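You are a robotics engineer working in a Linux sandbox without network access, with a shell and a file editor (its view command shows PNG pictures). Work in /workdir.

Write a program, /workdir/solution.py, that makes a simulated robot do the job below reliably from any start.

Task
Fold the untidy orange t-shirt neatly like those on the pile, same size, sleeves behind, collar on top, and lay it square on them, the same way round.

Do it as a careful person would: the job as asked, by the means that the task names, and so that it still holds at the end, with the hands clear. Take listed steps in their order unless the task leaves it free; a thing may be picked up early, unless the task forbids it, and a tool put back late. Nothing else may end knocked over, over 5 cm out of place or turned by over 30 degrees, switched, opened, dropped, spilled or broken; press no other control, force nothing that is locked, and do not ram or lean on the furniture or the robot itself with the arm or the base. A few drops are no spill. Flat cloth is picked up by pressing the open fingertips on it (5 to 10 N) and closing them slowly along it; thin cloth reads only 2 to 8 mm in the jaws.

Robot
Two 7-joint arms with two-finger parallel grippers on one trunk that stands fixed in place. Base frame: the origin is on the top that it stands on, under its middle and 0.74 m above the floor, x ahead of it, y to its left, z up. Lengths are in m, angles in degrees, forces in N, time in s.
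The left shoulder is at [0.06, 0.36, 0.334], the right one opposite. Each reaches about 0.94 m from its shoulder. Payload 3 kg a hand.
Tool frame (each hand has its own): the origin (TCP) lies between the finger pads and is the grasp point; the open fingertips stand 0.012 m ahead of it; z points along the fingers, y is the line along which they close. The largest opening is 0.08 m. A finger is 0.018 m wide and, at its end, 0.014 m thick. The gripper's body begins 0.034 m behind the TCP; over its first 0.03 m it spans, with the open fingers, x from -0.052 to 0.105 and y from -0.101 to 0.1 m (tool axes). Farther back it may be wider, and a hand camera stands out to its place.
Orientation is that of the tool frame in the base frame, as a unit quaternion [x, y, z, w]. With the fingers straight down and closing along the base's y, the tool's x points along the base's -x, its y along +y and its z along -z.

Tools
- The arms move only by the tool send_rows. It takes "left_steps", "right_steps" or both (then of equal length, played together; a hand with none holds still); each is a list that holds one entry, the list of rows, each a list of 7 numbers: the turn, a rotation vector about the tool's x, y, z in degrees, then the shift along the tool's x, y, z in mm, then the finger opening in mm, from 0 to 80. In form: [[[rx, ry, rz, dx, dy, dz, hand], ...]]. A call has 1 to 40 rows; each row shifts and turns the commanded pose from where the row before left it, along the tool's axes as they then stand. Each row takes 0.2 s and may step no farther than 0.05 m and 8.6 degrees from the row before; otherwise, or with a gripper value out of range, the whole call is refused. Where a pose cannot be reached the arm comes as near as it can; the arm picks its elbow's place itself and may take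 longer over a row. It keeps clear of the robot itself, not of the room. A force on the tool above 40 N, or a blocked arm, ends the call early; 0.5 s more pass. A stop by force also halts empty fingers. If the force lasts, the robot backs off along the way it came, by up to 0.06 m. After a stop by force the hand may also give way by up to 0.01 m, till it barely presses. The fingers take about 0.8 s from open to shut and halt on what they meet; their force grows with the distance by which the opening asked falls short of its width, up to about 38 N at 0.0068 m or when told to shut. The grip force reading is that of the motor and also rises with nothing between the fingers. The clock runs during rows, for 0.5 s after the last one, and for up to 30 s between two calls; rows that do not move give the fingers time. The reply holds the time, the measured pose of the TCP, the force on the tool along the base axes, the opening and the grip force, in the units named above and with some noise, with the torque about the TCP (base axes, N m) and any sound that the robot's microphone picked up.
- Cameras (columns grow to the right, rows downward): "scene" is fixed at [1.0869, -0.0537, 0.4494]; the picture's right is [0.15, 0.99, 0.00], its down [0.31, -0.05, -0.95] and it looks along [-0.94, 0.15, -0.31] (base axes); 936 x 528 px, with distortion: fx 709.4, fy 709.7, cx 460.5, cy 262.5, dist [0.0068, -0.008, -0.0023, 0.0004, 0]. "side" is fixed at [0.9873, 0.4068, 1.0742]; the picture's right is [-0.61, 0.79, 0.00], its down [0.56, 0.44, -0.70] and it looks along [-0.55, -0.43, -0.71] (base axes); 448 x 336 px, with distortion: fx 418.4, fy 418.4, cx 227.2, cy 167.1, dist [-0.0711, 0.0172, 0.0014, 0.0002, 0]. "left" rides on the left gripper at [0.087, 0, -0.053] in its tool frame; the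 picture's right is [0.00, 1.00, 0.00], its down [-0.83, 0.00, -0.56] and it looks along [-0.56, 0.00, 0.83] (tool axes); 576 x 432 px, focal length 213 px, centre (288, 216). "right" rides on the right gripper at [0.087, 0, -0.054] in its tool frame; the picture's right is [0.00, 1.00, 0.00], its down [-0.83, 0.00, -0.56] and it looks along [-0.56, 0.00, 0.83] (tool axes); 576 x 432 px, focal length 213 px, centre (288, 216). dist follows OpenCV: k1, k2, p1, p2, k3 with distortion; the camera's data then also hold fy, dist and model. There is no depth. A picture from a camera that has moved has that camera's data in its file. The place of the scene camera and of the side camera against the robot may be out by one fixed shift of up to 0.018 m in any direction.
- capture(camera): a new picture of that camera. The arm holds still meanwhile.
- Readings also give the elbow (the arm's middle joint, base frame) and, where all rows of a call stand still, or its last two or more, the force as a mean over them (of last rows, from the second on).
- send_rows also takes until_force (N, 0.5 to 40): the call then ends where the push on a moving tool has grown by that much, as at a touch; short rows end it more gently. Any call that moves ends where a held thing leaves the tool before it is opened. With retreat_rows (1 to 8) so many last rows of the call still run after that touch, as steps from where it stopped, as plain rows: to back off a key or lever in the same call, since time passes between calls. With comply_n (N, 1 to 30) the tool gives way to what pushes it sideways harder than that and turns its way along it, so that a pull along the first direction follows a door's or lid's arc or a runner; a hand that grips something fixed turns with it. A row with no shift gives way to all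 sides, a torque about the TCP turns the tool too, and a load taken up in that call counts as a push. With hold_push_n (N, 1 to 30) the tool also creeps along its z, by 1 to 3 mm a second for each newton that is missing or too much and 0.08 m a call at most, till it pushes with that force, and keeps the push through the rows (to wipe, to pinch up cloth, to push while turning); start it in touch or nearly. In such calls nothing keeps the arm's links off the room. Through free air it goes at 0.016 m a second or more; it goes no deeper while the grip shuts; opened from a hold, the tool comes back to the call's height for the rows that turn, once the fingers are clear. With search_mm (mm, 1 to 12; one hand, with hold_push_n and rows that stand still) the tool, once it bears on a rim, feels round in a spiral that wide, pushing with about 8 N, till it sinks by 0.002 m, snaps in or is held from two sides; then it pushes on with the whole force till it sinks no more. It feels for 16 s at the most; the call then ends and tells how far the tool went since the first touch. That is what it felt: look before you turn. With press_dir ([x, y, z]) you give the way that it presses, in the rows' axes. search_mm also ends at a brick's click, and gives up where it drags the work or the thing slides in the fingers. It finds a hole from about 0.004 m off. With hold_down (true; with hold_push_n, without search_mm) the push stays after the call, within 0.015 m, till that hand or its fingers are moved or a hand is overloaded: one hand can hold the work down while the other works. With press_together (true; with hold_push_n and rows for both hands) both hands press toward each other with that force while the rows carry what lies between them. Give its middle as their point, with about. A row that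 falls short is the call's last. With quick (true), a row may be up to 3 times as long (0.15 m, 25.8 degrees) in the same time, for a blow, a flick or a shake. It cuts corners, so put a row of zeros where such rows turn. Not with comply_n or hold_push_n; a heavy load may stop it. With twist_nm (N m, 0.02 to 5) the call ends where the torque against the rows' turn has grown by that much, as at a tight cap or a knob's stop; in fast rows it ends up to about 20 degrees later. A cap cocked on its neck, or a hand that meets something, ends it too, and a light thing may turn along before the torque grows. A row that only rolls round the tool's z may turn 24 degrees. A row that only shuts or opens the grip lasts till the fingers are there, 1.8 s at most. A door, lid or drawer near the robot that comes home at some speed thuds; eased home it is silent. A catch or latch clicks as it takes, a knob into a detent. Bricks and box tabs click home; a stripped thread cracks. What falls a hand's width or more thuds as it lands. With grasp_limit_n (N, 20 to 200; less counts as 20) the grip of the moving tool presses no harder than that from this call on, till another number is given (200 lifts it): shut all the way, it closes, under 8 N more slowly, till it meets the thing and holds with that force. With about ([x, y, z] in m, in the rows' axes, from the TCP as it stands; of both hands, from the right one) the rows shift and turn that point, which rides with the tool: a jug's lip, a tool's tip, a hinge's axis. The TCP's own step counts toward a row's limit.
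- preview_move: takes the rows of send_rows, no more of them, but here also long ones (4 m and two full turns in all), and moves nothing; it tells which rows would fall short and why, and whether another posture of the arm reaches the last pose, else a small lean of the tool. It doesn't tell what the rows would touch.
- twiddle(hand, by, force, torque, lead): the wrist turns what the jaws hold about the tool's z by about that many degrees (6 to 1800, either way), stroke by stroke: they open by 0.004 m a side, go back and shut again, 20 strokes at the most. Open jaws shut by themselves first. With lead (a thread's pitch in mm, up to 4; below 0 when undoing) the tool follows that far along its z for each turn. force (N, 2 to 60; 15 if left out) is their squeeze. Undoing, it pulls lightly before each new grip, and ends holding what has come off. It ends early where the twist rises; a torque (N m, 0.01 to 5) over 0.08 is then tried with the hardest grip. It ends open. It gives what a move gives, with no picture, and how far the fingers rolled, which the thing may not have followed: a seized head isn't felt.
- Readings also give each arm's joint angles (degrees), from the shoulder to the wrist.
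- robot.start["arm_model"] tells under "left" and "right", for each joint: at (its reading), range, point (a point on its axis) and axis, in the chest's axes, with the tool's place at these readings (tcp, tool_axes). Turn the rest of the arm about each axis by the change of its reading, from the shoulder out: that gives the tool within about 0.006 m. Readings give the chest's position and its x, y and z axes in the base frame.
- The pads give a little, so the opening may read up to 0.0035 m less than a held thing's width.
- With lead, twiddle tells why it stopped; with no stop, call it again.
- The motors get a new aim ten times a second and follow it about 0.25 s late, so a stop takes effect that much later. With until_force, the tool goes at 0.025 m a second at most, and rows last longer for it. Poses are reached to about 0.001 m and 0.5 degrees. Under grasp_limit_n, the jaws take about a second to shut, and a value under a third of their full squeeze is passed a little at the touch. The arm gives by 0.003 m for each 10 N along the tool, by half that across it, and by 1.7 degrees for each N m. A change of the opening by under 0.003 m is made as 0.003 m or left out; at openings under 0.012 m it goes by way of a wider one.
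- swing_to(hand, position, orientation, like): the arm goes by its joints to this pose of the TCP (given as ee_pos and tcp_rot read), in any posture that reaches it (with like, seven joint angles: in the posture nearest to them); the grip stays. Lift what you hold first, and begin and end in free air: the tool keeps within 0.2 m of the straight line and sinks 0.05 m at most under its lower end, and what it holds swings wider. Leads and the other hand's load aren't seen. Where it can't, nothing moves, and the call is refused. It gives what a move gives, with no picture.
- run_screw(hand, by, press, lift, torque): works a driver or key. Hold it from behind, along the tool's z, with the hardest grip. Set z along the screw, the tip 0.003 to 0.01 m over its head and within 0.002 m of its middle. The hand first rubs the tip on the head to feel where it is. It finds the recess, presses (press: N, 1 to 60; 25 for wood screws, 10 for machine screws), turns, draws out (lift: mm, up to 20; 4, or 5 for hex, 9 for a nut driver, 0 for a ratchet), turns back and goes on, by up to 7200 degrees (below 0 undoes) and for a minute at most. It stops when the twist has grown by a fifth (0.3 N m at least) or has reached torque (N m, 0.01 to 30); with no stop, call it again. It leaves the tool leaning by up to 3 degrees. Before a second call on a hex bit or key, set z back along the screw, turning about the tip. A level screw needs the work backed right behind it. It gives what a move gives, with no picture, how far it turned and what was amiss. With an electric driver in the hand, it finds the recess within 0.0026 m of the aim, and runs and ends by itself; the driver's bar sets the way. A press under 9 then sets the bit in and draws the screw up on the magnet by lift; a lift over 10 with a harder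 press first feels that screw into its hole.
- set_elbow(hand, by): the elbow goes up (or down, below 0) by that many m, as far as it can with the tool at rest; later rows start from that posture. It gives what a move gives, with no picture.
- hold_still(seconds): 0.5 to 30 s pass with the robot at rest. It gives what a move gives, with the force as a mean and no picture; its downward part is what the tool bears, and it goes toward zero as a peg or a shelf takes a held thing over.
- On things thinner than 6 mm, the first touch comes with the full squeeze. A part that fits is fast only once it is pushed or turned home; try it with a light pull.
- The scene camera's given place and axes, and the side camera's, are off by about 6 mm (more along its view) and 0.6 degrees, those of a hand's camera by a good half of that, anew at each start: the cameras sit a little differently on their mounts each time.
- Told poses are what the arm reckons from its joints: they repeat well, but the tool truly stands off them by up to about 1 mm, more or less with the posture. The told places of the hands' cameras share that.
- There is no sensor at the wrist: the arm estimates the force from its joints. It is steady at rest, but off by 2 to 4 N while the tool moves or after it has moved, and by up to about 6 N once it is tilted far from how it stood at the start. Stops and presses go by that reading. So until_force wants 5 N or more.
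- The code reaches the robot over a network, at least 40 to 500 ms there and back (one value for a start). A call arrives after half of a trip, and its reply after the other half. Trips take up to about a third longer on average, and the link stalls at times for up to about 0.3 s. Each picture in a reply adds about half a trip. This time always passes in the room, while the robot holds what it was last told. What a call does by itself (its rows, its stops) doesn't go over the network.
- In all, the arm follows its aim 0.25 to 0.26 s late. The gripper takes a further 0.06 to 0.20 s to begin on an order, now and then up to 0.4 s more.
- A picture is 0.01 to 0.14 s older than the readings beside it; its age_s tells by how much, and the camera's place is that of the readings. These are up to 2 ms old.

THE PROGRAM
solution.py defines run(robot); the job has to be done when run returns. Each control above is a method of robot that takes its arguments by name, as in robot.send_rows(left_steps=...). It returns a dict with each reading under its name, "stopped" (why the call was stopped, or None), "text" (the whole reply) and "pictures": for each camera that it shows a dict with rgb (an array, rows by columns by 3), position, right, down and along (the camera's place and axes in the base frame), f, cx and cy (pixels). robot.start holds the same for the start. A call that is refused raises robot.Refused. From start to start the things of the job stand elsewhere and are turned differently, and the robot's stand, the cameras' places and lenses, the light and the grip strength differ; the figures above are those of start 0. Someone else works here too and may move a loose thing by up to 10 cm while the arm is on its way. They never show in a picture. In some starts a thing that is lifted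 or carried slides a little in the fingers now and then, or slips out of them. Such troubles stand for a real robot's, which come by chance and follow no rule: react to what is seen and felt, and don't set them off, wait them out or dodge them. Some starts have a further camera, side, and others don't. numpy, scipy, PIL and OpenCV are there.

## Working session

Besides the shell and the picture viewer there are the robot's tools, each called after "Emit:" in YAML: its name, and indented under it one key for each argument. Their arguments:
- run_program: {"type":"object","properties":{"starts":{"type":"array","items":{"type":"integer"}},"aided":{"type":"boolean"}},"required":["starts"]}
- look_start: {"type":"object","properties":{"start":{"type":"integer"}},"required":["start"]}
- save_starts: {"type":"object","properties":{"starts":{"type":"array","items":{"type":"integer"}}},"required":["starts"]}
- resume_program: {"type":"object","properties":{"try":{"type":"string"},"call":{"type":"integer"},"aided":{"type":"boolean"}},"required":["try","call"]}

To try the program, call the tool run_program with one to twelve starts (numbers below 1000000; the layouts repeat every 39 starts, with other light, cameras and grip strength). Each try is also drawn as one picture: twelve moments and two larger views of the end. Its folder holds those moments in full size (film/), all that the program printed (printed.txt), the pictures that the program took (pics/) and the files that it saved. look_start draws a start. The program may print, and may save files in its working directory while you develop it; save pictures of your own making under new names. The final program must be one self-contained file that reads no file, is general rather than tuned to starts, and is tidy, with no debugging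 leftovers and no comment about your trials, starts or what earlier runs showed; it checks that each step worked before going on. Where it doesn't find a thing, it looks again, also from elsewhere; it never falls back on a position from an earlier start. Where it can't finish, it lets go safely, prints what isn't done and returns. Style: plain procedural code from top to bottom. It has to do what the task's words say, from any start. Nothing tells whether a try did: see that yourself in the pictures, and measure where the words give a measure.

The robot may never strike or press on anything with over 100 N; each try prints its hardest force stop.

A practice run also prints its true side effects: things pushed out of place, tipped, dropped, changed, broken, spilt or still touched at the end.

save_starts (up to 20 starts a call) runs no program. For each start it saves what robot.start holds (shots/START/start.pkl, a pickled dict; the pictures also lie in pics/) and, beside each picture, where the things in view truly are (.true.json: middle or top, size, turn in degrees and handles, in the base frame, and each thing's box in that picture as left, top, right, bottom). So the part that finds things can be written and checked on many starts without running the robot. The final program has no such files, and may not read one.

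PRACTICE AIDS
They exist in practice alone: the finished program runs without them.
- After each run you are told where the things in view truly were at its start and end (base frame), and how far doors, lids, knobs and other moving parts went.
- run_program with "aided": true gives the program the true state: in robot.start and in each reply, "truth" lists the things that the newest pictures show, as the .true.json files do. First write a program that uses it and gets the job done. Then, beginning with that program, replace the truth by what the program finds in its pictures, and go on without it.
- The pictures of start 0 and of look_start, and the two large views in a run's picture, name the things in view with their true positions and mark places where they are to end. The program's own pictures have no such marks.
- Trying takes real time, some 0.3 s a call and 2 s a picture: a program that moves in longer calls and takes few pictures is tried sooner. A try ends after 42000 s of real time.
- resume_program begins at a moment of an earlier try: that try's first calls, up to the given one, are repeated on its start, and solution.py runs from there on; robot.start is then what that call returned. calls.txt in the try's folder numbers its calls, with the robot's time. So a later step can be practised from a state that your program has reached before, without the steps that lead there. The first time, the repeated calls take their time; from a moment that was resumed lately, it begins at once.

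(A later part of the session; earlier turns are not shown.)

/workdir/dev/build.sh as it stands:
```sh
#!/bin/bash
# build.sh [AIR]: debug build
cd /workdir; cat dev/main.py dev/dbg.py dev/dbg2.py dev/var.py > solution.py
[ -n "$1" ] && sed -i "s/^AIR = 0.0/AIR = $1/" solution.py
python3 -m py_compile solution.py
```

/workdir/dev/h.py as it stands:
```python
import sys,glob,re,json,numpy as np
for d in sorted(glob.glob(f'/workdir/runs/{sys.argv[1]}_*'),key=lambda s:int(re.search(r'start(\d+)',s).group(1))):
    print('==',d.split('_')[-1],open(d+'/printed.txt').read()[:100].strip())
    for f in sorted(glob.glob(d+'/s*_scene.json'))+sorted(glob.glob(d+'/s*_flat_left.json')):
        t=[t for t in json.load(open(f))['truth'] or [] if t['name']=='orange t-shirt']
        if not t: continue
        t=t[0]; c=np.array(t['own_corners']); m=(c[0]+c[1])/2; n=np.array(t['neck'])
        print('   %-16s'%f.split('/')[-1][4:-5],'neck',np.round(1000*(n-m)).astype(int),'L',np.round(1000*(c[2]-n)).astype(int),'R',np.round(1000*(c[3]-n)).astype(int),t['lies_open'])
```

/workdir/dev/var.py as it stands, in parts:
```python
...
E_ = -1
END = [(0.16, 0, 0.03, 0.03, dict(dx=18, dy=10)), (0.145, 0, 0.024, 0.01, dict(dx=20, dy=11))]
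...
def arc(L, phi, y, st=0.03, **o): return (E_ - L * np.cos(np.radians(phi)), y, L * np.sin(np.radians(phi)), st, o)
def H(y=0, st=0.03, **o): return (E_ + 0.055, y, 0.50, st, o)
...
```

View /workdir/v/a.png

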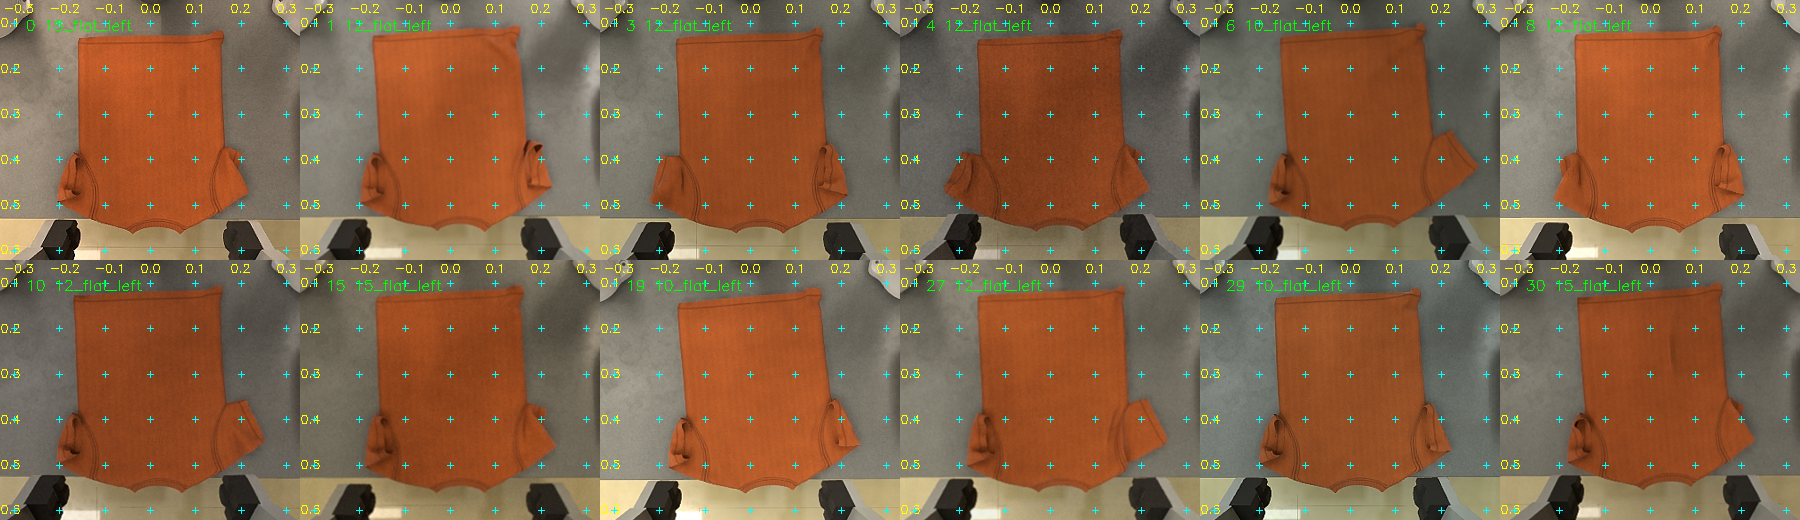

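```bash
cd /workdir; python3 - <<'E'
s=open('dev/var.py').read()
s=s[:s.index('TILT = ')]
s+='''END = [(0.16, 0, 0.03, 0.03, dict(dx=18, dy=10, a=-3)), (0.145, 0, 0.024, 0.01, dict(dx=20, dy=11, a=-3))]
def UP(**o): return [(0.37, 0, 0.28, 0.035, dict(dz=o["dz"])), (0.40, 0, 0.50, 0.03, o), H(**o)]
def P1(dz, curl, L=0.32, phi=58, keep=0.0): 
    o = dict(dz=dz, curl=curl)
    return UP(**o) + ["hang", (E_ + 0.055, 0, L + 0.01, 0.04, o), arc(L, phi, 0, **o), "a", arc(0.34, 35, 0.0, dz=dz * keep, a=-3), arc(0.36, 15, 0, dx=12, dy=6, a=-3)] + END
def P3(dz, curl): return UP(dz=dz, curl=curl) + ["hang", (E_ + 0.065, 0, 0.11, 0.048, dict(dz=dz, curl=curl)), (E_ - 0.015, 0, 0.07, 0.035, dict(dz=dz * 0.7, curl=curl, a=-3)), (0.27, 0, 0.045, 0.035, dict(dx=5, dz=dz / 4, curl=curl / 2, a=-5))] + END
VARIANTS = {0: P1(-0.03, 45), 15: P1(-0.03, 45), 30: P1(-0.03, 45), 3: P1(-0.045, 45), 8: P1(-0.045, 45), 4: P1(-0.04, 0), 1: P1(-0.035, 45, 0.25, 65), 10: P1(-0.035, 45, 0.25, 65), 27: P1(-0.035, 45, 0.25, 65),
            32: P3(-0.03, 45), 36: P3(-0.03, 45), 39: P3(-0.035, 45)}
VARIANTS = {k: dict(path=p) for k, p in VARIANTS.items()}
'''
open('dev/var.py','w').write(s)
E
dev/build.sh
```

```text
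(no output)
```

Emit:
run_program:
  starts: [0,1,3,4,8,10,15,27,30,32,36,39]
  aided: true

```text
start 0: the program ran to its end; ended at 47 s after 26 calls; force stops 0; side effects: none; picture: runs/026_start0/film.png
truly, at the start (base frame, m): orange t-shirt middle [0.304, -0.005, 0.006], its own corners (two of the hem, then the upper outer ends) [[0.279, -0.062, 0.013], [0.243, 0.258, 0.013], [0.282, -0.024, 0.017], [0.384, -0.023, 0.021]], the middle of its top edge [0.242, -0.182, 0.002], 60% lying open; folded orange t-shirt middle [0.323, 0.432, 0.052], turned 90.0 degrees; folded orange t-shirt middle [0.31, 0.433, 0.031], turned 91.0 degrees; folded orange t-shirt middle [0.319, 0.43, 0.01], turned 89.0 degrees
truly, at the end (base frame, m): orange t-shirt middle [0.352, 0.007, 0.003], its own corners (two of the hem, then the upper outer ends) [[0.128, -0.158, 0.005], [0.128, 0.158, 0.009], [0.457, 0.252, 0.001], [0.494, -0.132, 0.011]], the middle of its top edge [0.547, 0.008, -0.01], 96% lying open

start 1: the program ran to its end; ended at 45 s after 26 calls; force stops 0; side effects: none; picture: runs/026_start1/film.png
truly, at the start (base frame, m): orange t-shirt middle [0.314, -0.012, 0.006], its own corners (two of the hem, then the upper outer ends) [[0.293, -0.071, 0.013], [0.231, 0.245, 0.013], [0.293, -0.032, 0.017], [0.395, -0.023, 0.021]], the middle of its top edge [0.266, -0.193, 0.002], 60% lying open; folded orange t-shirt middle [0.323, 0.432, 0.052], turned 90.0 degrees; folded orange t-shirt middle [0.31, 0.433, 0.031], turned 91.0 degrees; folded orange t-shirt middle [0.319, 0.43, 0.01], turned 89.0 degrees
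truly, at the end (base frame, m): orange t-shirt middle [0.351, 0.002, 0.004], its own corners (two of the hem, then the upper outer ends) [[0.126, -0.163, 0.005], [0.129, 0.153, 0.011], [0.48, 0.178, 0.019], [0.491, -0.131, 0.011]], the middle of its top edge [0.546, 0.005, -0.009], 94% lying open

start 3: the program ran to its end; ended at 48 s after 26 calls; force stops 0; side effects: none; picture: runs/026_start3/film.png
truly, at the start (base frame, m): orange t-shirt middle [0.251, -0.003, 0.006], its own corners (two of the hem, then the upper outer ends) [[0.229, -0.061, 0.013], [0.176, 0.256, 0.013], [0.23, -0.023, 0.017], [0.333, -0.016, 0.021]], the middle of its top edge [0.199, -0.183, 0.002], 60% lying open; folded orange t-shirt middle [0.323, 0.432, 0.052], turned 90.0 degrees; folded orange t-shirt middle [0.31, 0.433, 0.031], turned 91.0 degrees; folded orange t-shirt middle [0.319, 0.43, 0.01], turned 89.0 degrees
truly, at the end (base frame, m): orange t-shirt middle [0.35, 0.006, 0.003], its own corners (two of the hem, then the upper outer ends) [[0.125, -0.158, 0.006], [0.127, 0.157, 0.009], [0.459, 0.248, 0.002], [0.482, -0.094, 0.012]], the middle of its top edge [0.546, 0.003, -0.009], 95% lying open

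start 4: the program ran to its end; ended at 46 s after 26 calls; force stops 0; side effects: none; picture: runs/026_start4/film.png
truly, at the start (base frame, m): orange t-shirt middle [0.321, -0.04, 0.006], its own corners (two of the hem, then the upper outer ends) [[0.3, -0.099, 0.013], [0.237, 0.217, 0.013], [0.3, -0.061, 0.017], [0.402, -0.051, 0.021]], the middle of its top edge [0.274, -0.222, 0.002], 60% lying open; folded orange t-shirt middle [0.323, 0.432, 0.052], turned 90.0 degrees; folded orange t-shirt middle [0.31, 0.433, 0.031], turned 91.0 degrees; folded orange t-shirt middle [0.319, 0.43, 0.01], turned 89.0 degrees
truly, at the end (base frame, m): orange t-shirt middle [0.35, 0.005, 0.003], its own corners (two of the hem, then the upper outer ends) [[0.127, -0.162, 0.005], [0.126, 0.155, 0.01], [0.456, 0.25, 0.001], [0.491, -0.121, 0.011]], the middle of its top edge [0.546, 0.006, -0.009], 97% lying open

start 8: the program ran to its end; ended at 47 s after 26 calls; force stops 0; side effects: none; picture: runs/026_start8/film.png
truly, at the start (base frame, m): orange t-shirt middle [0.221, -0.012, 0.006], its own corners (two of the hem, then the upper outer ends) [[0.191, -0.066, 0.013], [0.183, 0.255, 0.013], [0.197, -0.028, 0.017], [0.299, -0.036, 0.021]], the middle of its top edge [0.144, -0.183, 0.002], 60% lying open; folded orange t-shirt middle [0.323, 0.432, 0.052], turned 90.0 degrees; folded orange t-shirt middle [0.31, 0.433, 0.031], turned 91.0 degrees; folded orange t-shirt middle [0.319, 0.43, 0.01], turned 89.0 degrees
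truly, at the end (base frame, m): orange t-shirt middle [0.35, 0.007, 0.003], its own corners (two of the hem, then the upper outer ends) [[0.125, -0.157, 0.006], [0.127, 0.158, 0.008], [0.46, 0.247, 0.001], [0.485, -0.1, 0.01]], the middle of its top edge [0.546, 0.002, -0.008], 94% lying open

start 10: the program ran to its end; ended at 51 s after 26 calls; force stops 0; side effects: none; picture: runs/026_start10/film.png
truly, at the start (base frame, m): orange t-shirt middle [0.331, -0.025, 0.006], its own corners (two of the hem, then the upper outer ends) [[0.305, -0.082, 0.013], [0.272, 0.238, 0.013], [0.309, -0.043, 0.017], [0.411, -0.043, 0.021]], the middle of its top edge [0.268, -0.201, 0.002], 60% lying open; folded orange t-shirt middle [0.323, 0.432, 0.052], turned 90.0 degrees; folded orange t-shirt middle [0.31, 0.433, 0.031], turned 91.0 degrees; folded orange t-shirt middle [0.319, 0.43, 0.01], turned 89.0 degrees
truly, at the end (base frame, m): orange t-shirt middle [0.348, 0.01, 0.004], its own corners (two of the hem, then the upper outer ends) [[0.126, -0.159, 0.003], [0.119, 0.158, 0.008], [0.462, 0.19, 0.023], [0.492, -0.119, 0.011]], the middle of its top edge [0.545, 0.018, -0.006], 93% lying open

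start 15: the program ran to its end; ended at 46 s after 26 calls; force stops 0; side effects: none; picture: runs/026_start15/film.png
truly, at the start (base frame, m): orange t-shirt middle [0.281, -0.043, 0.006], its own corners (two of the hem, then the upper outer ends) [[0.267, -0.103, 0.013], [0.174, 0.205, 0.013], [0.263, -0.065, 0.017], [0.363, -0.046, 0.021]], the middle of its top edge [0.252, -0.228, 0.002], 60% lying open; folded orange t-shirt middle [0.323, 0.432, 0.052], turned 90.0 degrees; folded orange t-shirt middle [0.31, 0.433, 0.031], turned 91.0 degrees; folded orange t-shirt middle [0.319, 0.43, 0.01], turned 89.0 degrees
truly, at the end (base frame, m): orange t-shirt middle [0.351, 0.007, 0.003], its own corners (two of the hem, then the upper outer ends) [[0.126, -0.159, 0.005], [0.124, 0.158, 0.01], [0.456, 0.253, 0.001], [0.494, -0.132, 0.011]], the middle of its top edge [0.547, 0.009, -0.009], 97% lying open

start 27: the program ran to its end; ended at 55 s after 26 calls; force stops 0; side effects: none; picture: runs/026_start27/film.png
truly, at the start (base frame, m): orange t-shirt middle [0.266, 0.005, 0.006], its own corners (two of the hem, then the upper outer ends) [[0.252, -0.055, 0.013], [0.157, 0.252, 0.013], [0.248, -0.017, 0.017], [0.349, 0.003, 0.021]], the middle of its top edge [0.238, -0.18, 0.002], 60% lying open; folded orange t-shirt middle [0.323, 0.432, 0.052], turned 90.0 degrees; folded orange t-shirt middle [0.31, 0.433, 0.031], turned 91.0 degrees; folded orange t-shirt middle [0.319, 0.43, 0.01], turned 89.0 degrees
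truly, at the end (base frame, m): orange t-shirt middle [0.349, 0.016, 0.003], its own corners (two of the hem, then the upper outer ends) [[0.129, -0.156, 0.005], [0.126, 0.16, 0.007], [0.454, 0.26, 0.002], [0.487, -0.094, 0.013]], the middle of its top edge [0.546, 0.019, -0.008], 95% lying open

start 30: the program ran to its end; ended at 44 s after 26 calls; force stops 0; side effects: none; picture: runs/026_start30/film.png
truly, at the start (base frame, m): orange t-shirt middle [0.326, 0.023, 0.006], its own corners (two of the hem, then the upper outer ends) [[0.301, -0.034, 0.013], [0.265, 0.286, 0.013], [0.304, 0.004, 0.017], [0.406, 0.005, 0.021]], the middle of its top edge [0.264, -0.154, 0.002], 60% lying open; folded orange t-shirt middle [0.323, 0.432, 0.052], turned 90.0 degrees; folded orange t-shirt middle [0.31, 0.433, 0.031], turned 91.0 degrees; folded orange t-shirt middle [0.319, 0.43, 0.01], turned 89.0 degrees
truly, at the end (base frame, m): orange t-shirt middle [0.346, 0.01, 0.004], its own corners (two of the hem, then the upper outer ends) [[0.129, -0.163, 0.006], [0.115, 0.152, 0.01], [0.468, 0.191, 0.018], [0.485, -0.094, 0.013]], the middle of its top edge [0.543, 0.02, -0.004], 92% lying open

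start 32: the program ran to its end; ended at 50 s after 24 calls; force stops 0; side effects: none; picture: runs/026_start32/film.png
truly, at the start (base frame, m): orange t-shirt middle [0.264, -0.007, 0.006], its own corners (two of the hem, then the upper outer ends) [[0.247, -0.067, 0.013], [0.165, 0.244, 0.013], [0.245, -0.029, 0.017], [0.346, -0.013, 0.021]], the middle of its top edge [0.228, -0.191, 0.002], 60% lying open; folded orange t-shirt middle [0.323, 0.432, 0.052], turned 90.0 degrees; folded orange t-shirt middle [0.31, 0.433, 0.031], turned 91.0 degrees; folded orange t-shirt middle [0.319, 0.43, 0.01], turned 89.0 degrees
truly, at the end (base frame, m): orange t-shirt middle [0.353, 0.004, 0.003], its own corners (two of the hem, then the upper outer ends) [[0.127, -0.159, 0.002], [0.129, 0.157, 0.009], [0.461, 0.229, 0.013], [0.471, -0.152, 0.028]], the middle of its top edge [0.548, 0.005, -0.007], 94% lying open

start 36: the program ran to its end; ended at 48 s after 24 calls; force stops 0; side effects: none; picture: runs/026_start36/film.png
truly, at the start (base frame, m): orange t-shirt middle [0.286, -0.033, 0.006], its own corners (two of the hem, then the upper outer ends) [[0.275, -0.094, 0.013], [0.164, 0.209, 0.013], [0.269, -0.056, 0.017], [0.368, -0.031, 0.021]], the middle of its top edge [0.267, -0.219, 0.002], 60% lying open; folded orange t-shirt middle [0.323, 0.432, 0.052], turned 90.0 degrees; folded orange t-shirt middle [0.31, 0.433, 0.031], turned 91.0 degrees; folded orange t-shirt middle [0.319, 0.43, 0.01], turned 89.0 degrees
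truly, at the end (base frame, m): orange t-shirt middle [0.344, 0.008, 0.003], its own corners (two of the hem, then the upper outer ends) [[0.128, -0.162, 0.009], [0.115, 0.153, 0.01], [0.45, 0.183, 0.025], [0.473, -0.144, 0.024]], the middle of its top edge [0.541, 0.017, 0.0], 94% lying open

start 39: the program ran to its end; ended at 48 s after 24 calls; force stops 0; side effects: none; picture: runs/026_start39/film.png
truly, at the start (base frame, m): orange t-shirt middle [0.304, -0.005, 0.006], its own corners (two of the hem, then the upper outer ends) [[0.279, -0.062, 0.013], [0.243, 0.258, 0.013], [0.282, -0.024, 0.017], [0.384, -0.023, 0.021]], the middle of its top edge [0.242, -0.182, 0.002], 60% lying open; folded orange t-shirt middle [0.323, 0.432, 0.052], turned 90.0 degrees; folded orange t-shirt middle [0.31, 0.433, 0.031], turned 91.0 degrees; folded orange t-shirt middle [0.319, 0.43, 0.01], turned 89.0 degrees
truly, at the end (base frame, m): orange t-shirt middle [0.352, 0.002, 0.003], its own corners (two of the hem, then the upper outer ends) [[0.127, -0.159, 0.006], [0.126, 0.154, 0.011], [0.473, 0.172, 0.021], [0.476, -0.154, 0.024]], the middle of its top edge [0.548, 0.005, -0.007], 93% lying open
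```

```bash
cd /workdir; python3 dev/h.py 026; python3 dev/s.py 026 - '_flat_' 6 300 0.05 0.62 -0.33 0.33 0.003
```

```text
== start0 
   hang_scene       neck [   6  -52 -419] L [  2 204  44] R [ 41 -99  81] 0.12
   a_scene          neck [ 173  -37 -351] L [  1 246  69] R [  16 -132   71] 0.49
   flat_left        neck [419   8 -17] L [-90 244  11] R [ -53 -140   21] 0.96
== start1 
   hang_scene       neck [  13  -66 -415] L [ -2 210  36] R [ 30 -78  82] 0.13
   a_scene          neck [ 108  -52 -384] L [ 21 209  42] R [  21 -132   81] 0.33
   flat_left        neck [419  10 -17] L [-66 173  28] R [ -55 -136   20] 0.94
== start3 
   hang_scene       neck [ -30  -90 -406] L [ 18 232  23] R [ 40 -41  83] 0.13
   a_scene          neck [ 178  -68 -339] L [ -4 251  48] R [  1 -80  76] 0.48
   flat_left        neck [420   4 -16] L [-87 245  11] R [-64 -97  21] 0.95
== start4 
   hang_scene       neck [  23  -80 -415] L [ -4 233  36] R [ 17 -83  84] 0.12
   a_scene          neck [ 177  -66 -354] L [  2 249  48] R [  14 -112   77] 0.47
   flat_left        neck [420  10 -16] L [-90 244  10] R [ -55 -127   20] 0.97
== start8 
   hang_scene       neck [   8  -84 -406] L [ 10 227  25] R [ 30 -60  83] 0.12
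   a_scene          neck [ 177  -66 -339] L [ -3 249  47] R [  2 -86  73] 0.48
   flat_left        neck [420   1 -15] L [-86 245   9] R [ -61 -102   18] 0.94
== start10 
   hang_scene       neck [   3  -68 -417] L [ 11 214  36] R [ 33 -80  82] 0.12
   a_scene          neck [ 111  -54 -387] L [ 25 208  44] R [  23 -126   84] 0.32
   flat_left        neck [423  18 -12] L [-83 172  29] R [ -53 -137   17] 0.93
== start15 
   hang_scene       neck [  11  -49 -417] L [ -8 225  49] R [  26 -106   77] 0.12
   a_scene          neck [ 173  -32 -348] L [ -1 245  66] R [  17 -136   68] 0.5
   flat_left        neck [422  10 -16] L [-91 244  10] R [ -53 -141   20] 0.97
== start27 
   hang_scene       neck [  -3  -54 -411] L [-42 219  44] R [ 22 -75  79] 0.11
   a_scene          neck [ 119  -44 -380] L [ -3 224  48] R [  16 -106   82] 0.34
   flat_left        neck [419  17 -14] L [-92 241  10] R [ -59 -113   21] 0.95
== start30 
   hang_scene       neck [  21  -44 -416] L [ -2 197  44] R [ 32 -98  79] 0.13
   a_scene          neck [ 174  -27 -349] L [ 26 175  66] R [  15 -105   72] 0.45
   flat_left        neck [421  26 -12] L [-75 171  22] R [ -58 -114   17] 0.92
== start32 
   hang_scene       neck [   5  -44 -417] L [-53 196  45] R [ 21 -93  76] 0.11
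   flat_left        neck [420   6 -12] L [-87 224  20] R [ -77 -157   35] 0.94
== start36 
   hang_scene       neck [  13  -47 -418] L [-10 210  45] R [  16 -104   75] 0.11
   flat_left        neck [420  22 -10] L [-91 166  25] R [ -68 -161   24] 0.94
== start39 
   hang_scene       neck [   6  -63 -416] L [  5 212  37] R [ 20 -77  79] 0.11
   flat_left        neck [422   8 -16] L [-75 167  28] R [ -72 -159   31] 0.93
12
```

View /workdir/v/a.png

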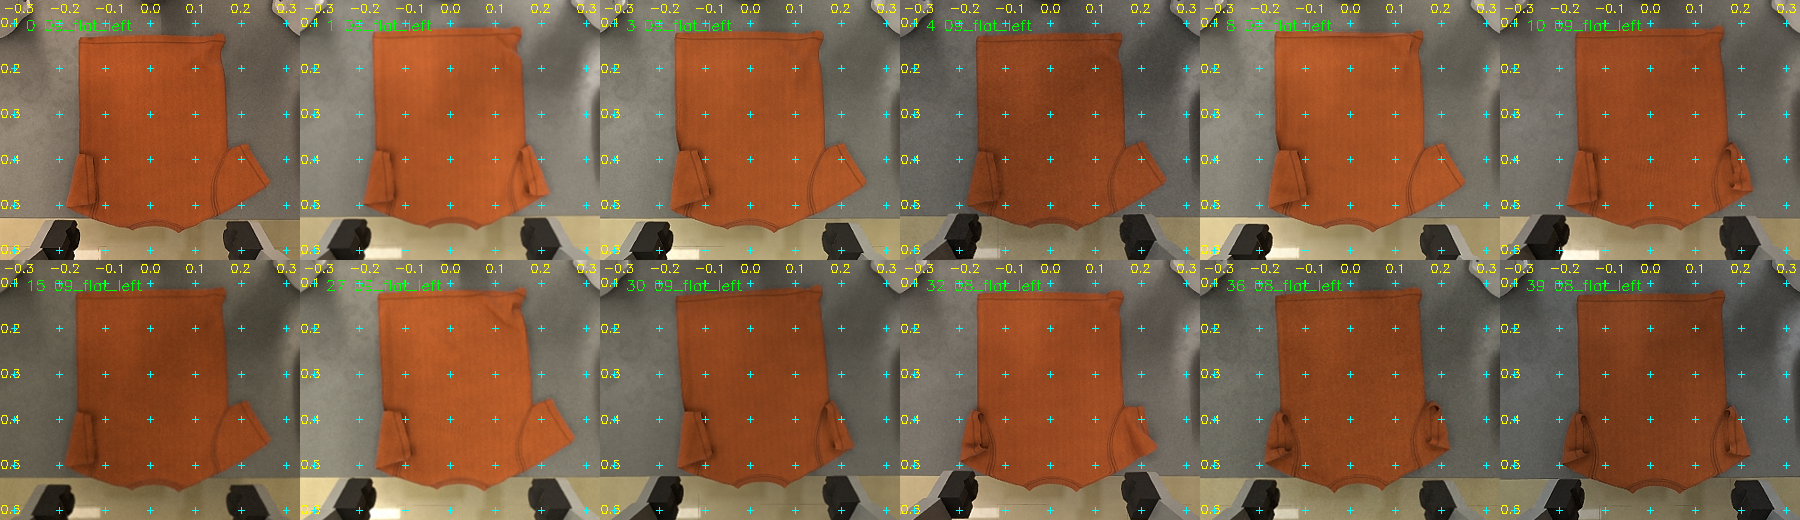

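```bash
cd /workdir; python3 - <<'E'
s=open('dev/var.py').read()
s=s[:s.index('VARIANTS = {')]
s+='''def Q(dz, L, phi, back, L2=None, keep=0.5):
    o = dict(dz=dz); L2 = L2 or L
    return UP(**o) + [(E_ + 0.055, 0, L + 0.01, 0.04, o), arc(L, phi, 0, **o), "a", arc(L2, phi, 0, 0.02, dz=back), "b", arc(0.34, 35, 0.0, dz=back * keep, a=-3), arc(0.36, 15, 0, dx=12, dy=6, a=-3)] + END
Q1 = Q(-0.045, 0.32, 58, 0.03); Q2 = Q(-0.045, 0.33, 74, 0.03); Q3 = Q(-0.045, 0.35, 74, 0.01); Q4 = Q(-0.045, 0.34, 64, 0.055, 0.31)
VARIANTS = {0: Q1, 1: Q1, 30: Q1, 3: Q2, 10: Q2, 36: Q2, 4: Q3, 27: Q3, 19: Q3, 8: Q4, 15: Q4, 6: Q4}
VARIANTS = {k: dict(path=p) for k, p in VARIANTS.items()}
'''
open('dev/var.py','w').write(s)
E
dev/build.sh
```

```text
(no output)
```

Emit:
run_program:
  starts: [0,1,3,4,6,8,10,15,19,27,30,36]
  aided: true

```text
start 0: the program ran to its end; ended at 46 s after 26 calls; force stops 0; side effects: none; picture: runs/027_start0/film.png
truly, at the start (base frame, m): orange t-shirt middle [0.304, -0.005, 0.006], its own corners (two of the hem, then the upper outer ends) [[0.279, -0.062, 0.013], [0.243, 0.258, 0.013], [0.282, -0.024, 0.017], [0.384, -0.023, 0.021]], the middle of its top edge [0.242, -0.182, 0.002], 60% lying open; folded orange t-shirt middle [0.323, 0.432, 0.052], turned 90.0 degrees; folded orange t-shirt middle [0.31, 0.433, 0.031], turned 91.0 degrees; folded orange t-shirt middle [0.319, 0.43, 0.01], turned 89.0 degrees
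truly, at the end (base frame, m): orange t-shirt middle [0.345, 0.019, 0.004], its own corners (two of the hem, then the upper outer ends) [[0.128, -0.157, 0.008], [0.127, 0.155, 0.014], [0.417, 0.251, 0.001], [0.482, -0.081, 0.011]], the middle of its top edge [0.543, 0.028, -0.005], 93% lying open

start 1: the program ran to its end; ended at 48 s after 26 calls; force stops 0; side effects: none; picture: runs/027_start1/film.png
truly, at the start (base frame, m): orange t-shirt middle [0.314, -0.012, 0.006], its own corners (two of the hem, then the upper outer ends) [[0.293, -0.071, 0.013], [0.231, 0.245, 0.013], [0.293, -0.032, 0.017], [0.395, -0.023, 0.021]], the middle of its top edge [0.266, -0.193, 0.002], 60% lying open; folded orange t-shirt middle [0.323, 0.432, 0.052], turned 90.0 degrees; folded orange t-shirt middle [0.31, 0.433, 0.031], turned 91.0 degrees; folded orange t-shirt middle [0.319, 0.43, 0.01], turned 89.0 degrees
truly, at the end (base frame, m): orange t-shirt middle [0.342, 0.015, 0.004], its own corners (two of the hem, then the upper outer ends) [[0.129, -0.162, 0.009], [0.117, 0.156, 0.007], [0.408, 0.242, 0.001], [0.483, -0.097, 0.012]], the middle of its top edge [0.541, 0.027, -0.003], 94% lying open

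start 3: the program ran to its end; ended at 46 s after 26 calls; force stops 0; side effects: none; picture: runs/027_start3/film.png
truly, at the start (base frame, m): orange t-shirt middle [0.251, -0.003, 0.006], its own corners (two of the hem, then the upper outer ends) [[0.229, -0.061, 0.013], [0.176, 0.256, 0.013], [0.23, -0.023, 0.017], [0.333, -0.016, 0.021]], the middle of its top edge [0.199, -0.183, 0.002], 60% lying open; folded orange t-shirt middle [0.323, 0.432, 0.052], turned 90.0 degrees; folded orange t-shirt middle [0.31, 0.433, 0.031], turned 91.0 degrees; folded orange t-shirt middle [0.319, 0.43, 0.01], turned 89.0 degrees
truly, at the end (base frame, m): orange t-shirt middle [0.344, 0.018, 0.004], its own corners (two of the hem, then the upper outer ends) [[0.13, -0.158, 0.004], [0.121, 0.157, 0.009], [0.41, 0.186, 0.001], [0.49, -0.15, 0.019]], the middle of its top edge [0.542, 0.034, -0.004], 93% lying open

start 4: the program ran to its end; ended at 46 s after 26 calls; force stops 0; side effects: none; picture: runs/027_start4/film.png
truly, at the start (base frame, m): orange t-shirt middle [0.321, -0.04, 0.006], its own corners (two of the hem, then the upper outer ends) [[0.3, -0.099, 0.013], [0.237, 0.217, 0.013], [0.3, -0.061, 0.017], [0.402, -0.051, 0.021]], the middle of its top edge [0.274, -0.222, 0.002], 60% lying open; folded orange t-shirt middle [0.323, 0.432, 0.052], turned 90.0 degrees; folded orange t-shirt middle [0.31, 0.433, 0.031], turned 91.0 degrees; folded orange t-shirt middle [0.319, 0.43, 0.01], turned 89.0 degrees
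truly, at the end (base frame, m): orange t-shirt middle [0.348, 0.011, 0.004], its own corners (two of the hem, then the upper outer ends) [[0.13, -0.16, 0.003], [0.121, 0.157, 0.009], [0.409, 0.184, 0.001], [0.496, -0.146, 0.011]], the middle of its top edge [0.545, 0.022, -0.006], 93% lying open

start 6: the program ran to its end; ended at 46 s after 26 calls; force stops 0; side effects: none; picture: runs/027_start6/film.png
truly, at the start (base frame, m): orange t-shirt middle [0.241, -0.038, 0.006], its own corners (two of the hem, then the upper outer ends) [[0.219, -0.096, 0.013], [0.166, 0.221, 0.013], [0.22, -0.058, 0.017], [0.323, -0.051, 0.021]], the middle of its top edge [0.189, -0.218, 0.002], 60% lying open; folded orange t-shirt middle [0.323, 0.432, 0.052], turned 90.0 degrees; folded orange t-shirt middle [0.31, 0.433, 0.031], turned 91.0 degrees; folded orange t-shirt middle [0.319, 0.43, 0.01], turned 89.0 degrees
truly, at the end (base frame, m): orange t-shirt middle [0.339, 0.024, 0.005], its own corners (two of the hem, then the upper outer ends) [[0.128, -0.155, 0.005], [0.12, 0.156, 0.009], [0.378, 0.205, 0.001], [0.481, -0.068, 0.011]], the middle of its top edge [0.538, 0.043, 0.0], 86% lying open

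start 8: the program ran to its end; ended at 49 s after 26 calls; force stops 0; side effects: none; picture: runs/027_start8/film.png
truly, at the start (base frame, m): orange t-shirt middle [0.221, -0.012, 0.006], its own corners (two of the hem, then the upper outer ends) [[0.191, -0.066, 0.013], [0.183, 0.255, 0.013], [0.197, -0.028, 0.017], [0.299, -0.036, 0.021]], the middle of its top edge [0.144, -0.183, 0.002], 60% lying open; folded orange t-shirt middle [0.323, 0.432, 0.052], turned 90.0 degrees; folded orange t-shirt middle [0.31, 0.433, 0.031], turned 91.0 degrees; folded orange t-shirt middle [0.319, 0.43, 0.01], turned 89.0 degrees
truly, at the end (base frame, m): orange t-shirt middle [0.338, 0.021, 0.005], its own corners (two of the hem, then the upper outer ends) [[0.123, -0.153, 0.007], [0.126, 0.158, 0.006], [0.384, 0.199, 0.001], [0.479, -0.084, 0.012]], the middle of its top edge [0.537, 0.038, 0.001], 89% lying open

start 10: the program ran to its end; ended at 51 s after 26 calls; force stops 0; side effects: none; picture: runs/027_start10/film.png
truly, at the start (base frame, m): orange t-shirt middle [0.331, -0.025, 0.006], its own corners (two of the hem, then the upper outer ends) [[0.305, -0.082, 0.013], [0.272, 0.238, 0.013], [0.309, -0.043, 0.017], [0.411, -0.043, 0.021]], the middle of its top edge [0.268, -0.201, 0.002], 60% lying open; folded orange t-shirt middle [0.323, 0.432, 0.052], turned 90.0 degrees; folded orange t-shirt middle [0.31, 0.433, 0.031], turned 91.0 degrees; folded orange t-shirt middle [0.319, 0.43, 0.01], turned 89.0 degrees
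truly, at the end (base frame, m): orange t-shirt middle [0.344, 0.015, 0.004], its own corners (two of the hem, then the upper outer ends) [[0.129, -0.16, 0.007], [0.122, 0.158, 0.008], [0.402, 0.184, 0.001], [0.491, -0.157, 0.014]], the middle of its top edge [0.542, 0.03, -0.004], 94% lying open

start 15: the program ran to its end; ended at 47 s after 26 calls; force stops 0; side effects: none; picture: runs/027_start15/film.png
truly, at the start (base frame, m): orange t-shirt middle [0.281, -0.043, 0.006], its own corners (two of the hem, then the upper outer ends) [[0.267, -0.103, 0.013], [0.174, 0.205, 0.013], [0.263, -0.065, 0.017], [0.363, -0.046, 0.021]], the middle of its top edge [0.252, -0.228, 0.002], 60% lying open; folded orange t-shirt middle [0.323, 0.432, 0.052], turned 90.0 degrees; folded orange t-shirt middle [0.31, 0.433, 0.031], turned 91.0 degrees; folded orange t-shirt middle [0.319, 0.43, 0.01], turned 89.0 degrees
truly, at the end (base frame, m): orange t-shirt middle [0.341, 0.019, 0.005], its own corners (two of the hem, then the upper outer ends) [[0.127, -0.158, 0.008], [0.122, 0.156, 0.009], [0.391, 0.209, 0.001], [0.48, -0.074, 0.011]], the middle of its top edge [0.54, 0.035, -0.001], 89% lying open

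start 19: the program ran to its end; ended at 56 s after 26 calls; force stops 0; side effects: none; picture: runs/027_start19/film.png
truly, at the start (base frame, m): orange t-shirt middle [0.266, 0.005, 0.006], its own corners (two of the hem, then the upper outer ends) [[0.224, -0.041, 0.013], [0.291, 0.274, 0.013], [0.239, -0.006, 0.017], [0.337, -0.037, 0.021]], the middle of its top edge [0.152, -0.144, 0.002], 60% lying open; folded orange t-shirt middle [0.323, 0.432, 0.052], turned 90.0 degrees; folded orange t-shirt middle [0.31, 0.433, 0.031], turned 91.0 degrees; folded orange t-shirt middle [0.319, 0.43, 0.01], turned 89.0 degrees
truly, at the end (base frame, m): orange t-shirt middle [0.343, 0.015, 0.004], its own corners (two of the hem, then the upper outer ends) [[0.129, -0.159, 0.006], [0.116, 0.156, 0.01], [0.406, 0.182, 0.001], [0.491, -0.111, 0.013]], the middle of its top edge [0.542, 0.029, -0.003], 92% lying open

start 27: the program ran to its end; ended at 54 s after 26 calls; force stops 0; side effects: none; picture: runs/027_start27/film.png
truly, at the start (base frame, m): orange t-shirt middle [0.266, 0.005, 0.006], its own corners (two of the hem, then the upper outer ends) [[0.252, -0.055, 0.013], [0.157, 0.252, 0.013], [0.248, -0.017, 0.017], [0.349, 0.003, 0.021]], the middle of its top edge [0.238, -0.18, 0.002], 60% lying open; folded orange t-shirt middle [0.323, 0.432, 0.052], turned 90.0 degrees; folded orange t-shirt middle [0.31, 0.433, 0.031], turned 91.0 degrees; folded orange t-shirt middle [0.319, 0.43, 0.01], turned 89.0 degrees
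truly, at the end (base frame, m): orange t-shirt middle [0.348, 0.009, 0.004], its own corners (two of the hem, then the upper outer ends) [[0.128, -0.157, 0.002], [0.135, 0.157, 0.005], [0.419, 0.17, 0.001], [0.488, -0.139, 0.019]], the middle of its top edge [0.545, 0.015, -0.007], 92% lying open

start 30: the program ran to its end; ended at 45 s after 26 calls; force stops 0; side effects: none; picture: runs/027_start30/film.png
truly, at the start (base frame, m): orange t-shirt middle [0.326, 0.023, 0.006], its own corners (two of the hem, then the upper outer ends) [[0.301, -0.034, 0.013], [0.265, 0.286, 0.013], [0.304, 0.004, 0.017], [0.406, 0.005, 0.021]], the middle of its top edge [0.264, -0.154, 0.002], 60% lying open; folded orange t-shirt middle [0.323, 0.432, 0.052], turned 90.0 degrees; folded orange t-shirt middle [0.31, 0.433, 0.031], turned 91.0 degrees; folded orange t-shirt middle [0.319, 0.43, 0.01], turned 89.0 degrees
truly, at the end (base frame, m): orange t-shirt middle [0.341, 0.023, 0.004], its own corners (two of the hem, then the upper outer ends) [[0.128, -0.157, 0.007], [0.116, 0.157, 0.006], [0.407, 0.252, 0.001], [0.476, -0.068, 0.015]], the middle of its top edge [0.54, 0.036, -0.002], 92% lying open

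start 36: the program ran to its end; ended at 51 s after 26 calls; force stops 0; side effects: none; picture: runs/027_start36/film.png
truly, at the start (base frame, m): orange t-shirt middle [0.286, -0.033, 0.006], its own corners (two of the hem, then the upper outer ends) [[0.275, -0.094, 0.013], [0.164, 0.209, 0.013], [0.269, -0.056, 0.017], [0.368, -0.031, 0.021]], the middle of its top edge [0.267, -0.219, 0.002], 60% lying open; folded orange t-shirt middle [0.323, 0.432, 0.052], turned 90.0 degrees; folded orange t-shirt middle [0.31, 0.433, 0.031], turned 91.0 degrees; folded orange t-shirt middle [0.319, 0.43, 0.01], turned 89.0 degrees
truly, at the end (base frame, m): orange t-shirt middle [0.341, 0.018, 0.004], its own corners (two of the hem, then the upper outer ends) [[0.129, -0.159, 0.01], [0.126, 0.155, 0.01], [0.398, 0.191, 0.001], [0.472, -0.212, 0.01]], the middle of its top edge [0.539, 0.039, -0.001], 96% lying open
```

```bash
cd /workdir; python3 dev/h.py 027; python3 dev/s.py 027 - '_flat_' 6 300 0.05 0.62 -0.33 0.33 0.003
```

```text
== start0 
   a_scene          neck [ 182  -78 -349] L [ -3 252  41] R [  6 -89  80] 0.46
   b_scene          neck [ 192   56 -323] L [-107  192   59] R [ -10 -107   70] 0.45
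   flat_left        neck [416  29 -16] L [-126  223    6] R [ -61 -109   16] 0.93
== start1 
   a_scene          neck [ 180  -77 -349] L [  0 251  41] R [  10 -101   81] 0.47
   b_scene          neck [ 192   50 -328] L [-102  186   63] R [ -11 -114   76] 0.44
   flat_left        neck [418  30 -11] L [-133  215    4] R [ -58 -124   15] 0.94
== start3 
   a_scene          neck [ 101  -87 -390] L [  0 255  34] R [  7 -79  81] 0.29
   b_scene          neck [ 106  112 -379] L [-121   46   70] R [  29 -201   19] 0.29
   flat_left        neck [417  34 -10] L [-132  152    5] R [ -52 -184   23] 0.93
== start4 
   a_scene          neck [ 110  -92 -394] L [ -4 257  35] R [-16 -70  79] 0.29
   b_scene          neck [ 107   56 -400] L [-110  115   67] R [  18 -165   40] 0.29
   flat_left        neck [420  24 -12] L [-136  162    7] R [ -49 -168   17] 0.93
== start6 
   a_scene          neck [ 165  -80 -363] L [ -7 254  39] R [-16 -84  70] 0.42
   b_scene          neck [ 167   65 -322] L [-157  128   48] R [-42 -93  60] 0.33
   flat_left        neck [414  42  -7] L [-160  162    1] R [ -57 -111   11] 0.86
== start8 
   a_scene          neck [ 165  -84 -358] L [ -7 255  36] R [-22 -96  70] 0.43
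   b_scene          neck [ 163   62 -320] L [-152  125   49] R [ -42 -104   61] 0.33
   flat_left        neck [413  36  -6] L [-153  161    0] R [ -58 -122   11] 0.89
== start10 
   a_scene          neck [ 101  -92 -396] L [ -5 254  33] R [   6 -113   87] 0.29
   b_scene          neck [  99  105 -388] L [-112   73   77] R [  36 -198   19] 0.28
   flat_left        neck [417  31 -12] L [-140  154    5] R [ -51 -187   18] 0.94
== start15 
   a_scene          neck [ 163  -83 -363] L [ -3 253  37] R [-13 -85  72] 0.42
   b_scene          neck [ 164   61 -324] L [-149  141   51] R [-39 -94  64] 0.34
   flat_left        neck [416  36 -10] L [-149  174    2] R [ -60 -109   12] 0.89
== start19 
   a_scene          neck [ 112  -91 -392] L [ -7 256  33] R [-19 -65  76] 0.29
   b_scene          neck [ 108   57 -398] L [-109  109   66] R [  16 -131   48] 0.29
   flat_left        neck [420  31 -11] L [-136  153    4] R [ -51 -140   16] 0.92
== start27 
   a_scene          neck [ 113  -85 -386] L [ -8 257  34] R [-22 -82  75] 0.3
   b_scene          neck [ 109   63 -392] L [-117   90   64] R [  20 -162   46] 0.29
   flat_left        neck [414  15 -10] L [-126  155    8] R [ -57 -154   26] 0.92
== start30 
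   a_scene          neck [ 180  -75 -349] L [  0 251  45] R [  8 -81  82] 0.45
   b_scene          neck [ 189   47 -325] L [-100  197   61] R [-17 -93  78] 0.44
   flat_left        neck [418  36  -8] L [-133  216    3] R [ -64 -104   17] 0.92
== start36 
   a_scene          neck [ 102  -83 -394] L [ -1 254  37] R [  5 -95  84] 0.3
   b_scene          neck [ 106  112 -382] L [-126   58   71] R [  32 -210   18] 0.3
   flat_left        neck [412  41 -11] L [-141  152    2] R [ -67 -251   11] 0.96
12
```

View /workdir/v/a.png

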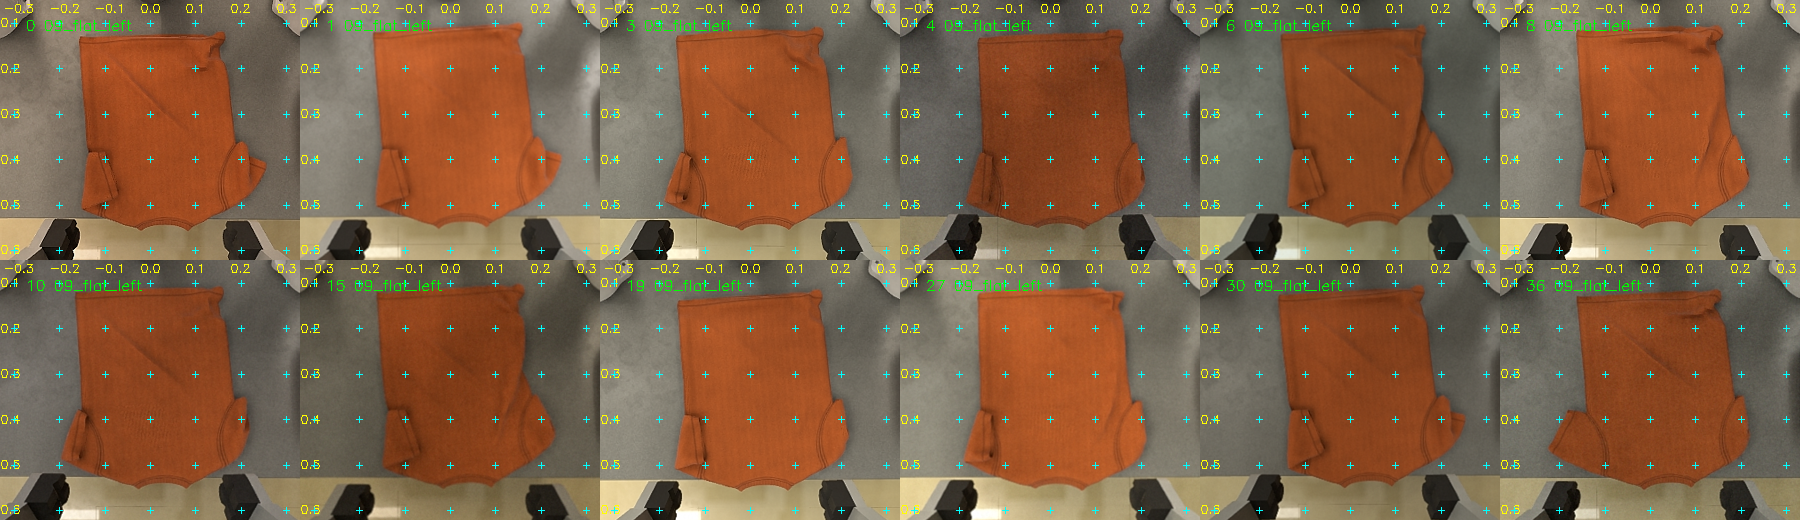

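```bash
cd /workdir; for k in 0 3 19; do grep -A2 -E "^# (a|laid) " runs/027_start$k/log.txt | grep -v "^--" | cut -c1-150; done; grep -h "hang half" runs/027*/log.txt | tr '\n' ' '; grep -h -A2 "^# hold" runs/023_start{3,30,9}/log.txt | cut -c1-130; grep -h "^# laid" runs/027*/log.txt | tr '\n' ' '; sed -n 1,60p runs/027_start27/calls.txt | tr '\n' ';'
```

```text
# a t=34.8 real=418 
    l [0.3567, 0.1476, 0.2275] e [-0.7, 0.3, 1.1] F [0.7, -0.8, -0.4] w 0.0026 37.7 [26, -23, 10, 159, 6, 44, -59]
    r [0.3572, -0.1473, 0.317] e [-0.2, -0.0, 0.6] F [2.0, 0.4, -0.2] w 0.002 37.5 [29, -32, 7, 152, 4, 60, -58]
# laid t=40.4 real=644 
    l [0.1523, 0.1478, 0.0246] e [-0.4, 0.7, 0.6] F [0.1, 0.0, 0.4] w 0.0026 37.8 [41, 10, 21, 169, 24, 22, -54]
    r [0.137, -0.1466, 0.0249] e [-0.3, 0.5, 0.9] F [1.8, -0.7, 0.6] w 0.002 37.1 [43, 10, 23, 170, 29, 21, -49]
# a t=33.8 real=426 
    l [0.4351, 0.1467, 0.2712] e [-0.9, -0.6, -1.0] F [0.9, -1.1, 0.7] w 0.0028 28.7 [20, -16, 10, 145, 3, 50, -63]
    r [0.4348, -0.147, 0.3617] e [-1.2, 0.3, -0.5] F [1.7, 0.1, 0.4] w 0.0024 28.0 [24, -22, 5, 137, 2, 65, -62]
# laid t=39.9 real=671 
    l [0.1521, 0.1473, 0.0235] e [-0.6, 0.2, -0.5] F [3.4, 0.0, 0.6] w 0.0028 28.0 [38, 11, 24, 169, 22, 21, -54]
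    r [0.1374, -0.1474, 0.0237] e [0.1, -0.3, -0.3] F [3.1, 0.2, 1.7] w 0.0024 28.0 [43, 10, 23, 170, 28, 20, -50]
# a t=41.2 real=433 
    l [0.4327, 0.1468, 0.2914] e [0.2, -0.5, -0.0] F [1.6, -0.3, -1.1] w 0.0029 31.2 [21, -18, 9, 144, 3, 54, -62]
    r [0.4314, -0.1472, 0.3816] e [-1.1, 0.1, 0.2] F [1.0, 0.5, -0.1] w 0.0022 31.0 [26, -23, 4, 135, 2, 68, -62]
# laid t=48.8 real=715 
    l [0.1526, 0.1465, 0.0238] e [-0.1, -0.6, -0.2] F [-0.4, -0.4, -0.4] w 0.0029 30.7 [38, 11, 23, 169, 22, 22, -53]
    r [0.1375, -0.1466, 0.0234] e [0.2, 0.5, -0.6] F [2.0, -0.8, 0.8] w 0.0022 31.2 [43, 10, 23, 170, 28, 20, -49]
hang half 0.1473 hang half 0.1473 hang half 0.1473 hang half 0.1473 hang half 0.1473 hang half 0.1473 hang half 0.1473 hang half 0.1473 hang half 0.1473 hang half 0.1473 hang half 0.1473 hang half 0.1473 # hold t=49.8 real=1002 
    l [0.4346, 0.0887, 0.0152] e [0.0, 0.0, 1.7] F [1.3, 1.6, 3.2] w 0.05 0.0 [17, 28, 14, 140, -27, 14, -31]
    r [0.4403, -0.1011, 0.0198] e [-0.1, 0.2, 0.4] F [1.2, 0.0, 0.6] w 0.05 0.0 [19, 27, 14, 137, -36, 26, -29]
# hold t=57.1 real=1150 
    l [0.4282, 0.1188, 0.0191] e [0.3, 0.5, -0.3] F [2.0, -0.3, 0.0] w 0.05 0.0 [18, 25, 13, 140, -35, 25, -24]
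    r [0.4433, -0.0707, 0.0148] e [-0.3, 0.4, 1.3] F [-0.5, -1.3, 6.3] w 0.05 0.1 [24, 28, 10, 138, -19, 15, -42]
--
# hold t=70.3 real=1331 
    l [0.4319, 0.1041, 0.0152] e [0.3, -0.5, 1.7] F [0.8, 1.9, 4.3] w 0.05 0.1 [24, 26, 7, 143, -15, 12, -38]
    r [0.4469, -0.0853, 0.0178] e [-0.4, -0.5, 0.4] F [1.3, 0.2, 2.2] w 0.05 0.0 [22, 28, 12, 134, -34, 27, -32]
--
# hold t=47.5 real=969 
    l [0.4355, 0.0871, 0.0153] e [-0.3, -0.7, 1.8] F [-3.3, 0.2, 2.8] w 0.05 0.1 [19, 28, 12, 140, -25, 14, -33]
    r [0.4405, -0.1022, 0.0192] e [0.5, 0.1, -0.2] F [0.3, 0.5, -0.1] w 0.0496 0.0 [21, 27, 11, 137, -33, 25, -30]
--
# hold t=47.5 real=944 
    l [0.4408, 0.089, 0.0154] e [0.4, 0.1, 1.9] F [-0.1, 1.1, 2.5] w 0.0496 0.0 [10, 29, 19, 139, -35, 16, -26]
    r [0.4431, -0.1009, 0.0193] e [-0.6, 0.2, -0.1] F [0.2, 0.8, 0.1] w 0.05 0.1 [16, 28, 16, 136, -38, 27, -26]
# hold t=55.0 real=1112 
    l [0.434, 0.119, 0.0186] e [-0.1, 0.3, -0.8] F [0.5, -0.1, 1.6] w 0.0496 0.0 [11, 27, 19, 139, -42, 26, -20]
    r [0.4484, -0.0712, 0.0152] e [1.0, -0.3, 1.7] F [-0.1, -0.4, 4.0] w 0.05 0.0 [21, 29, 12, 137, -22, 16, -40]
--
# hold t=70.4 real=1337 
    l [0.4056, 0.2372, 0.0178] e [-0.5, -0.2, 0.4] F [0.3, 0.1, 0.1] w 0.0496 0.1 [14, 19, 3, 153, -37, 16, -20]
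    r [0.4656, 0.057, 0.0152] e [-0.1, 0.1, 1.7] F [-0.8, 0.2, 3.9] w 0.05 0.1 [26, 40, 18, 117, -26, 27, -43]
# laid t=40.4 real=644  # laid t=41.8 real=683  # laid t=44.4 real=682  # laid t=40.9 real=665  # laid t=48.8 real=715  # laid t=47.6 real=753  # laid t=39.9 real=671  # laid t=39.1 real=663  # laid t=44.2 real=706  # laid t=39.7 real=598  # laid t=39.8 real=661  # laid t=43.4 real=744  1 1.9 s send_rows;2 2.4 s capture;3 5.4 s send_rows;4 5.8 s capture;5 9.0 s send_rows;6 9.4 s capture;7 12.7 s send_rows;8 13.1 s capture;9 16.6 s send_rows;10 17.0 s capture;11 19.6 s swing_to;12 22.6 s swing_to;13 23.0 s preview_move;14 25.3 s send_rows;15 25.7 s capture;16 27.3 s send_rows;17 29.2 s send_rows;18 31.9 s send_rows;19 40.2 s send_rows;20 40.7 s capture;21 42.4 s send_rows;22 42.8 s capture;23 47.6 s send_rows;24 50.3 s send_rows;25 53.6 s send_rows;26 54.0 s capture;
```

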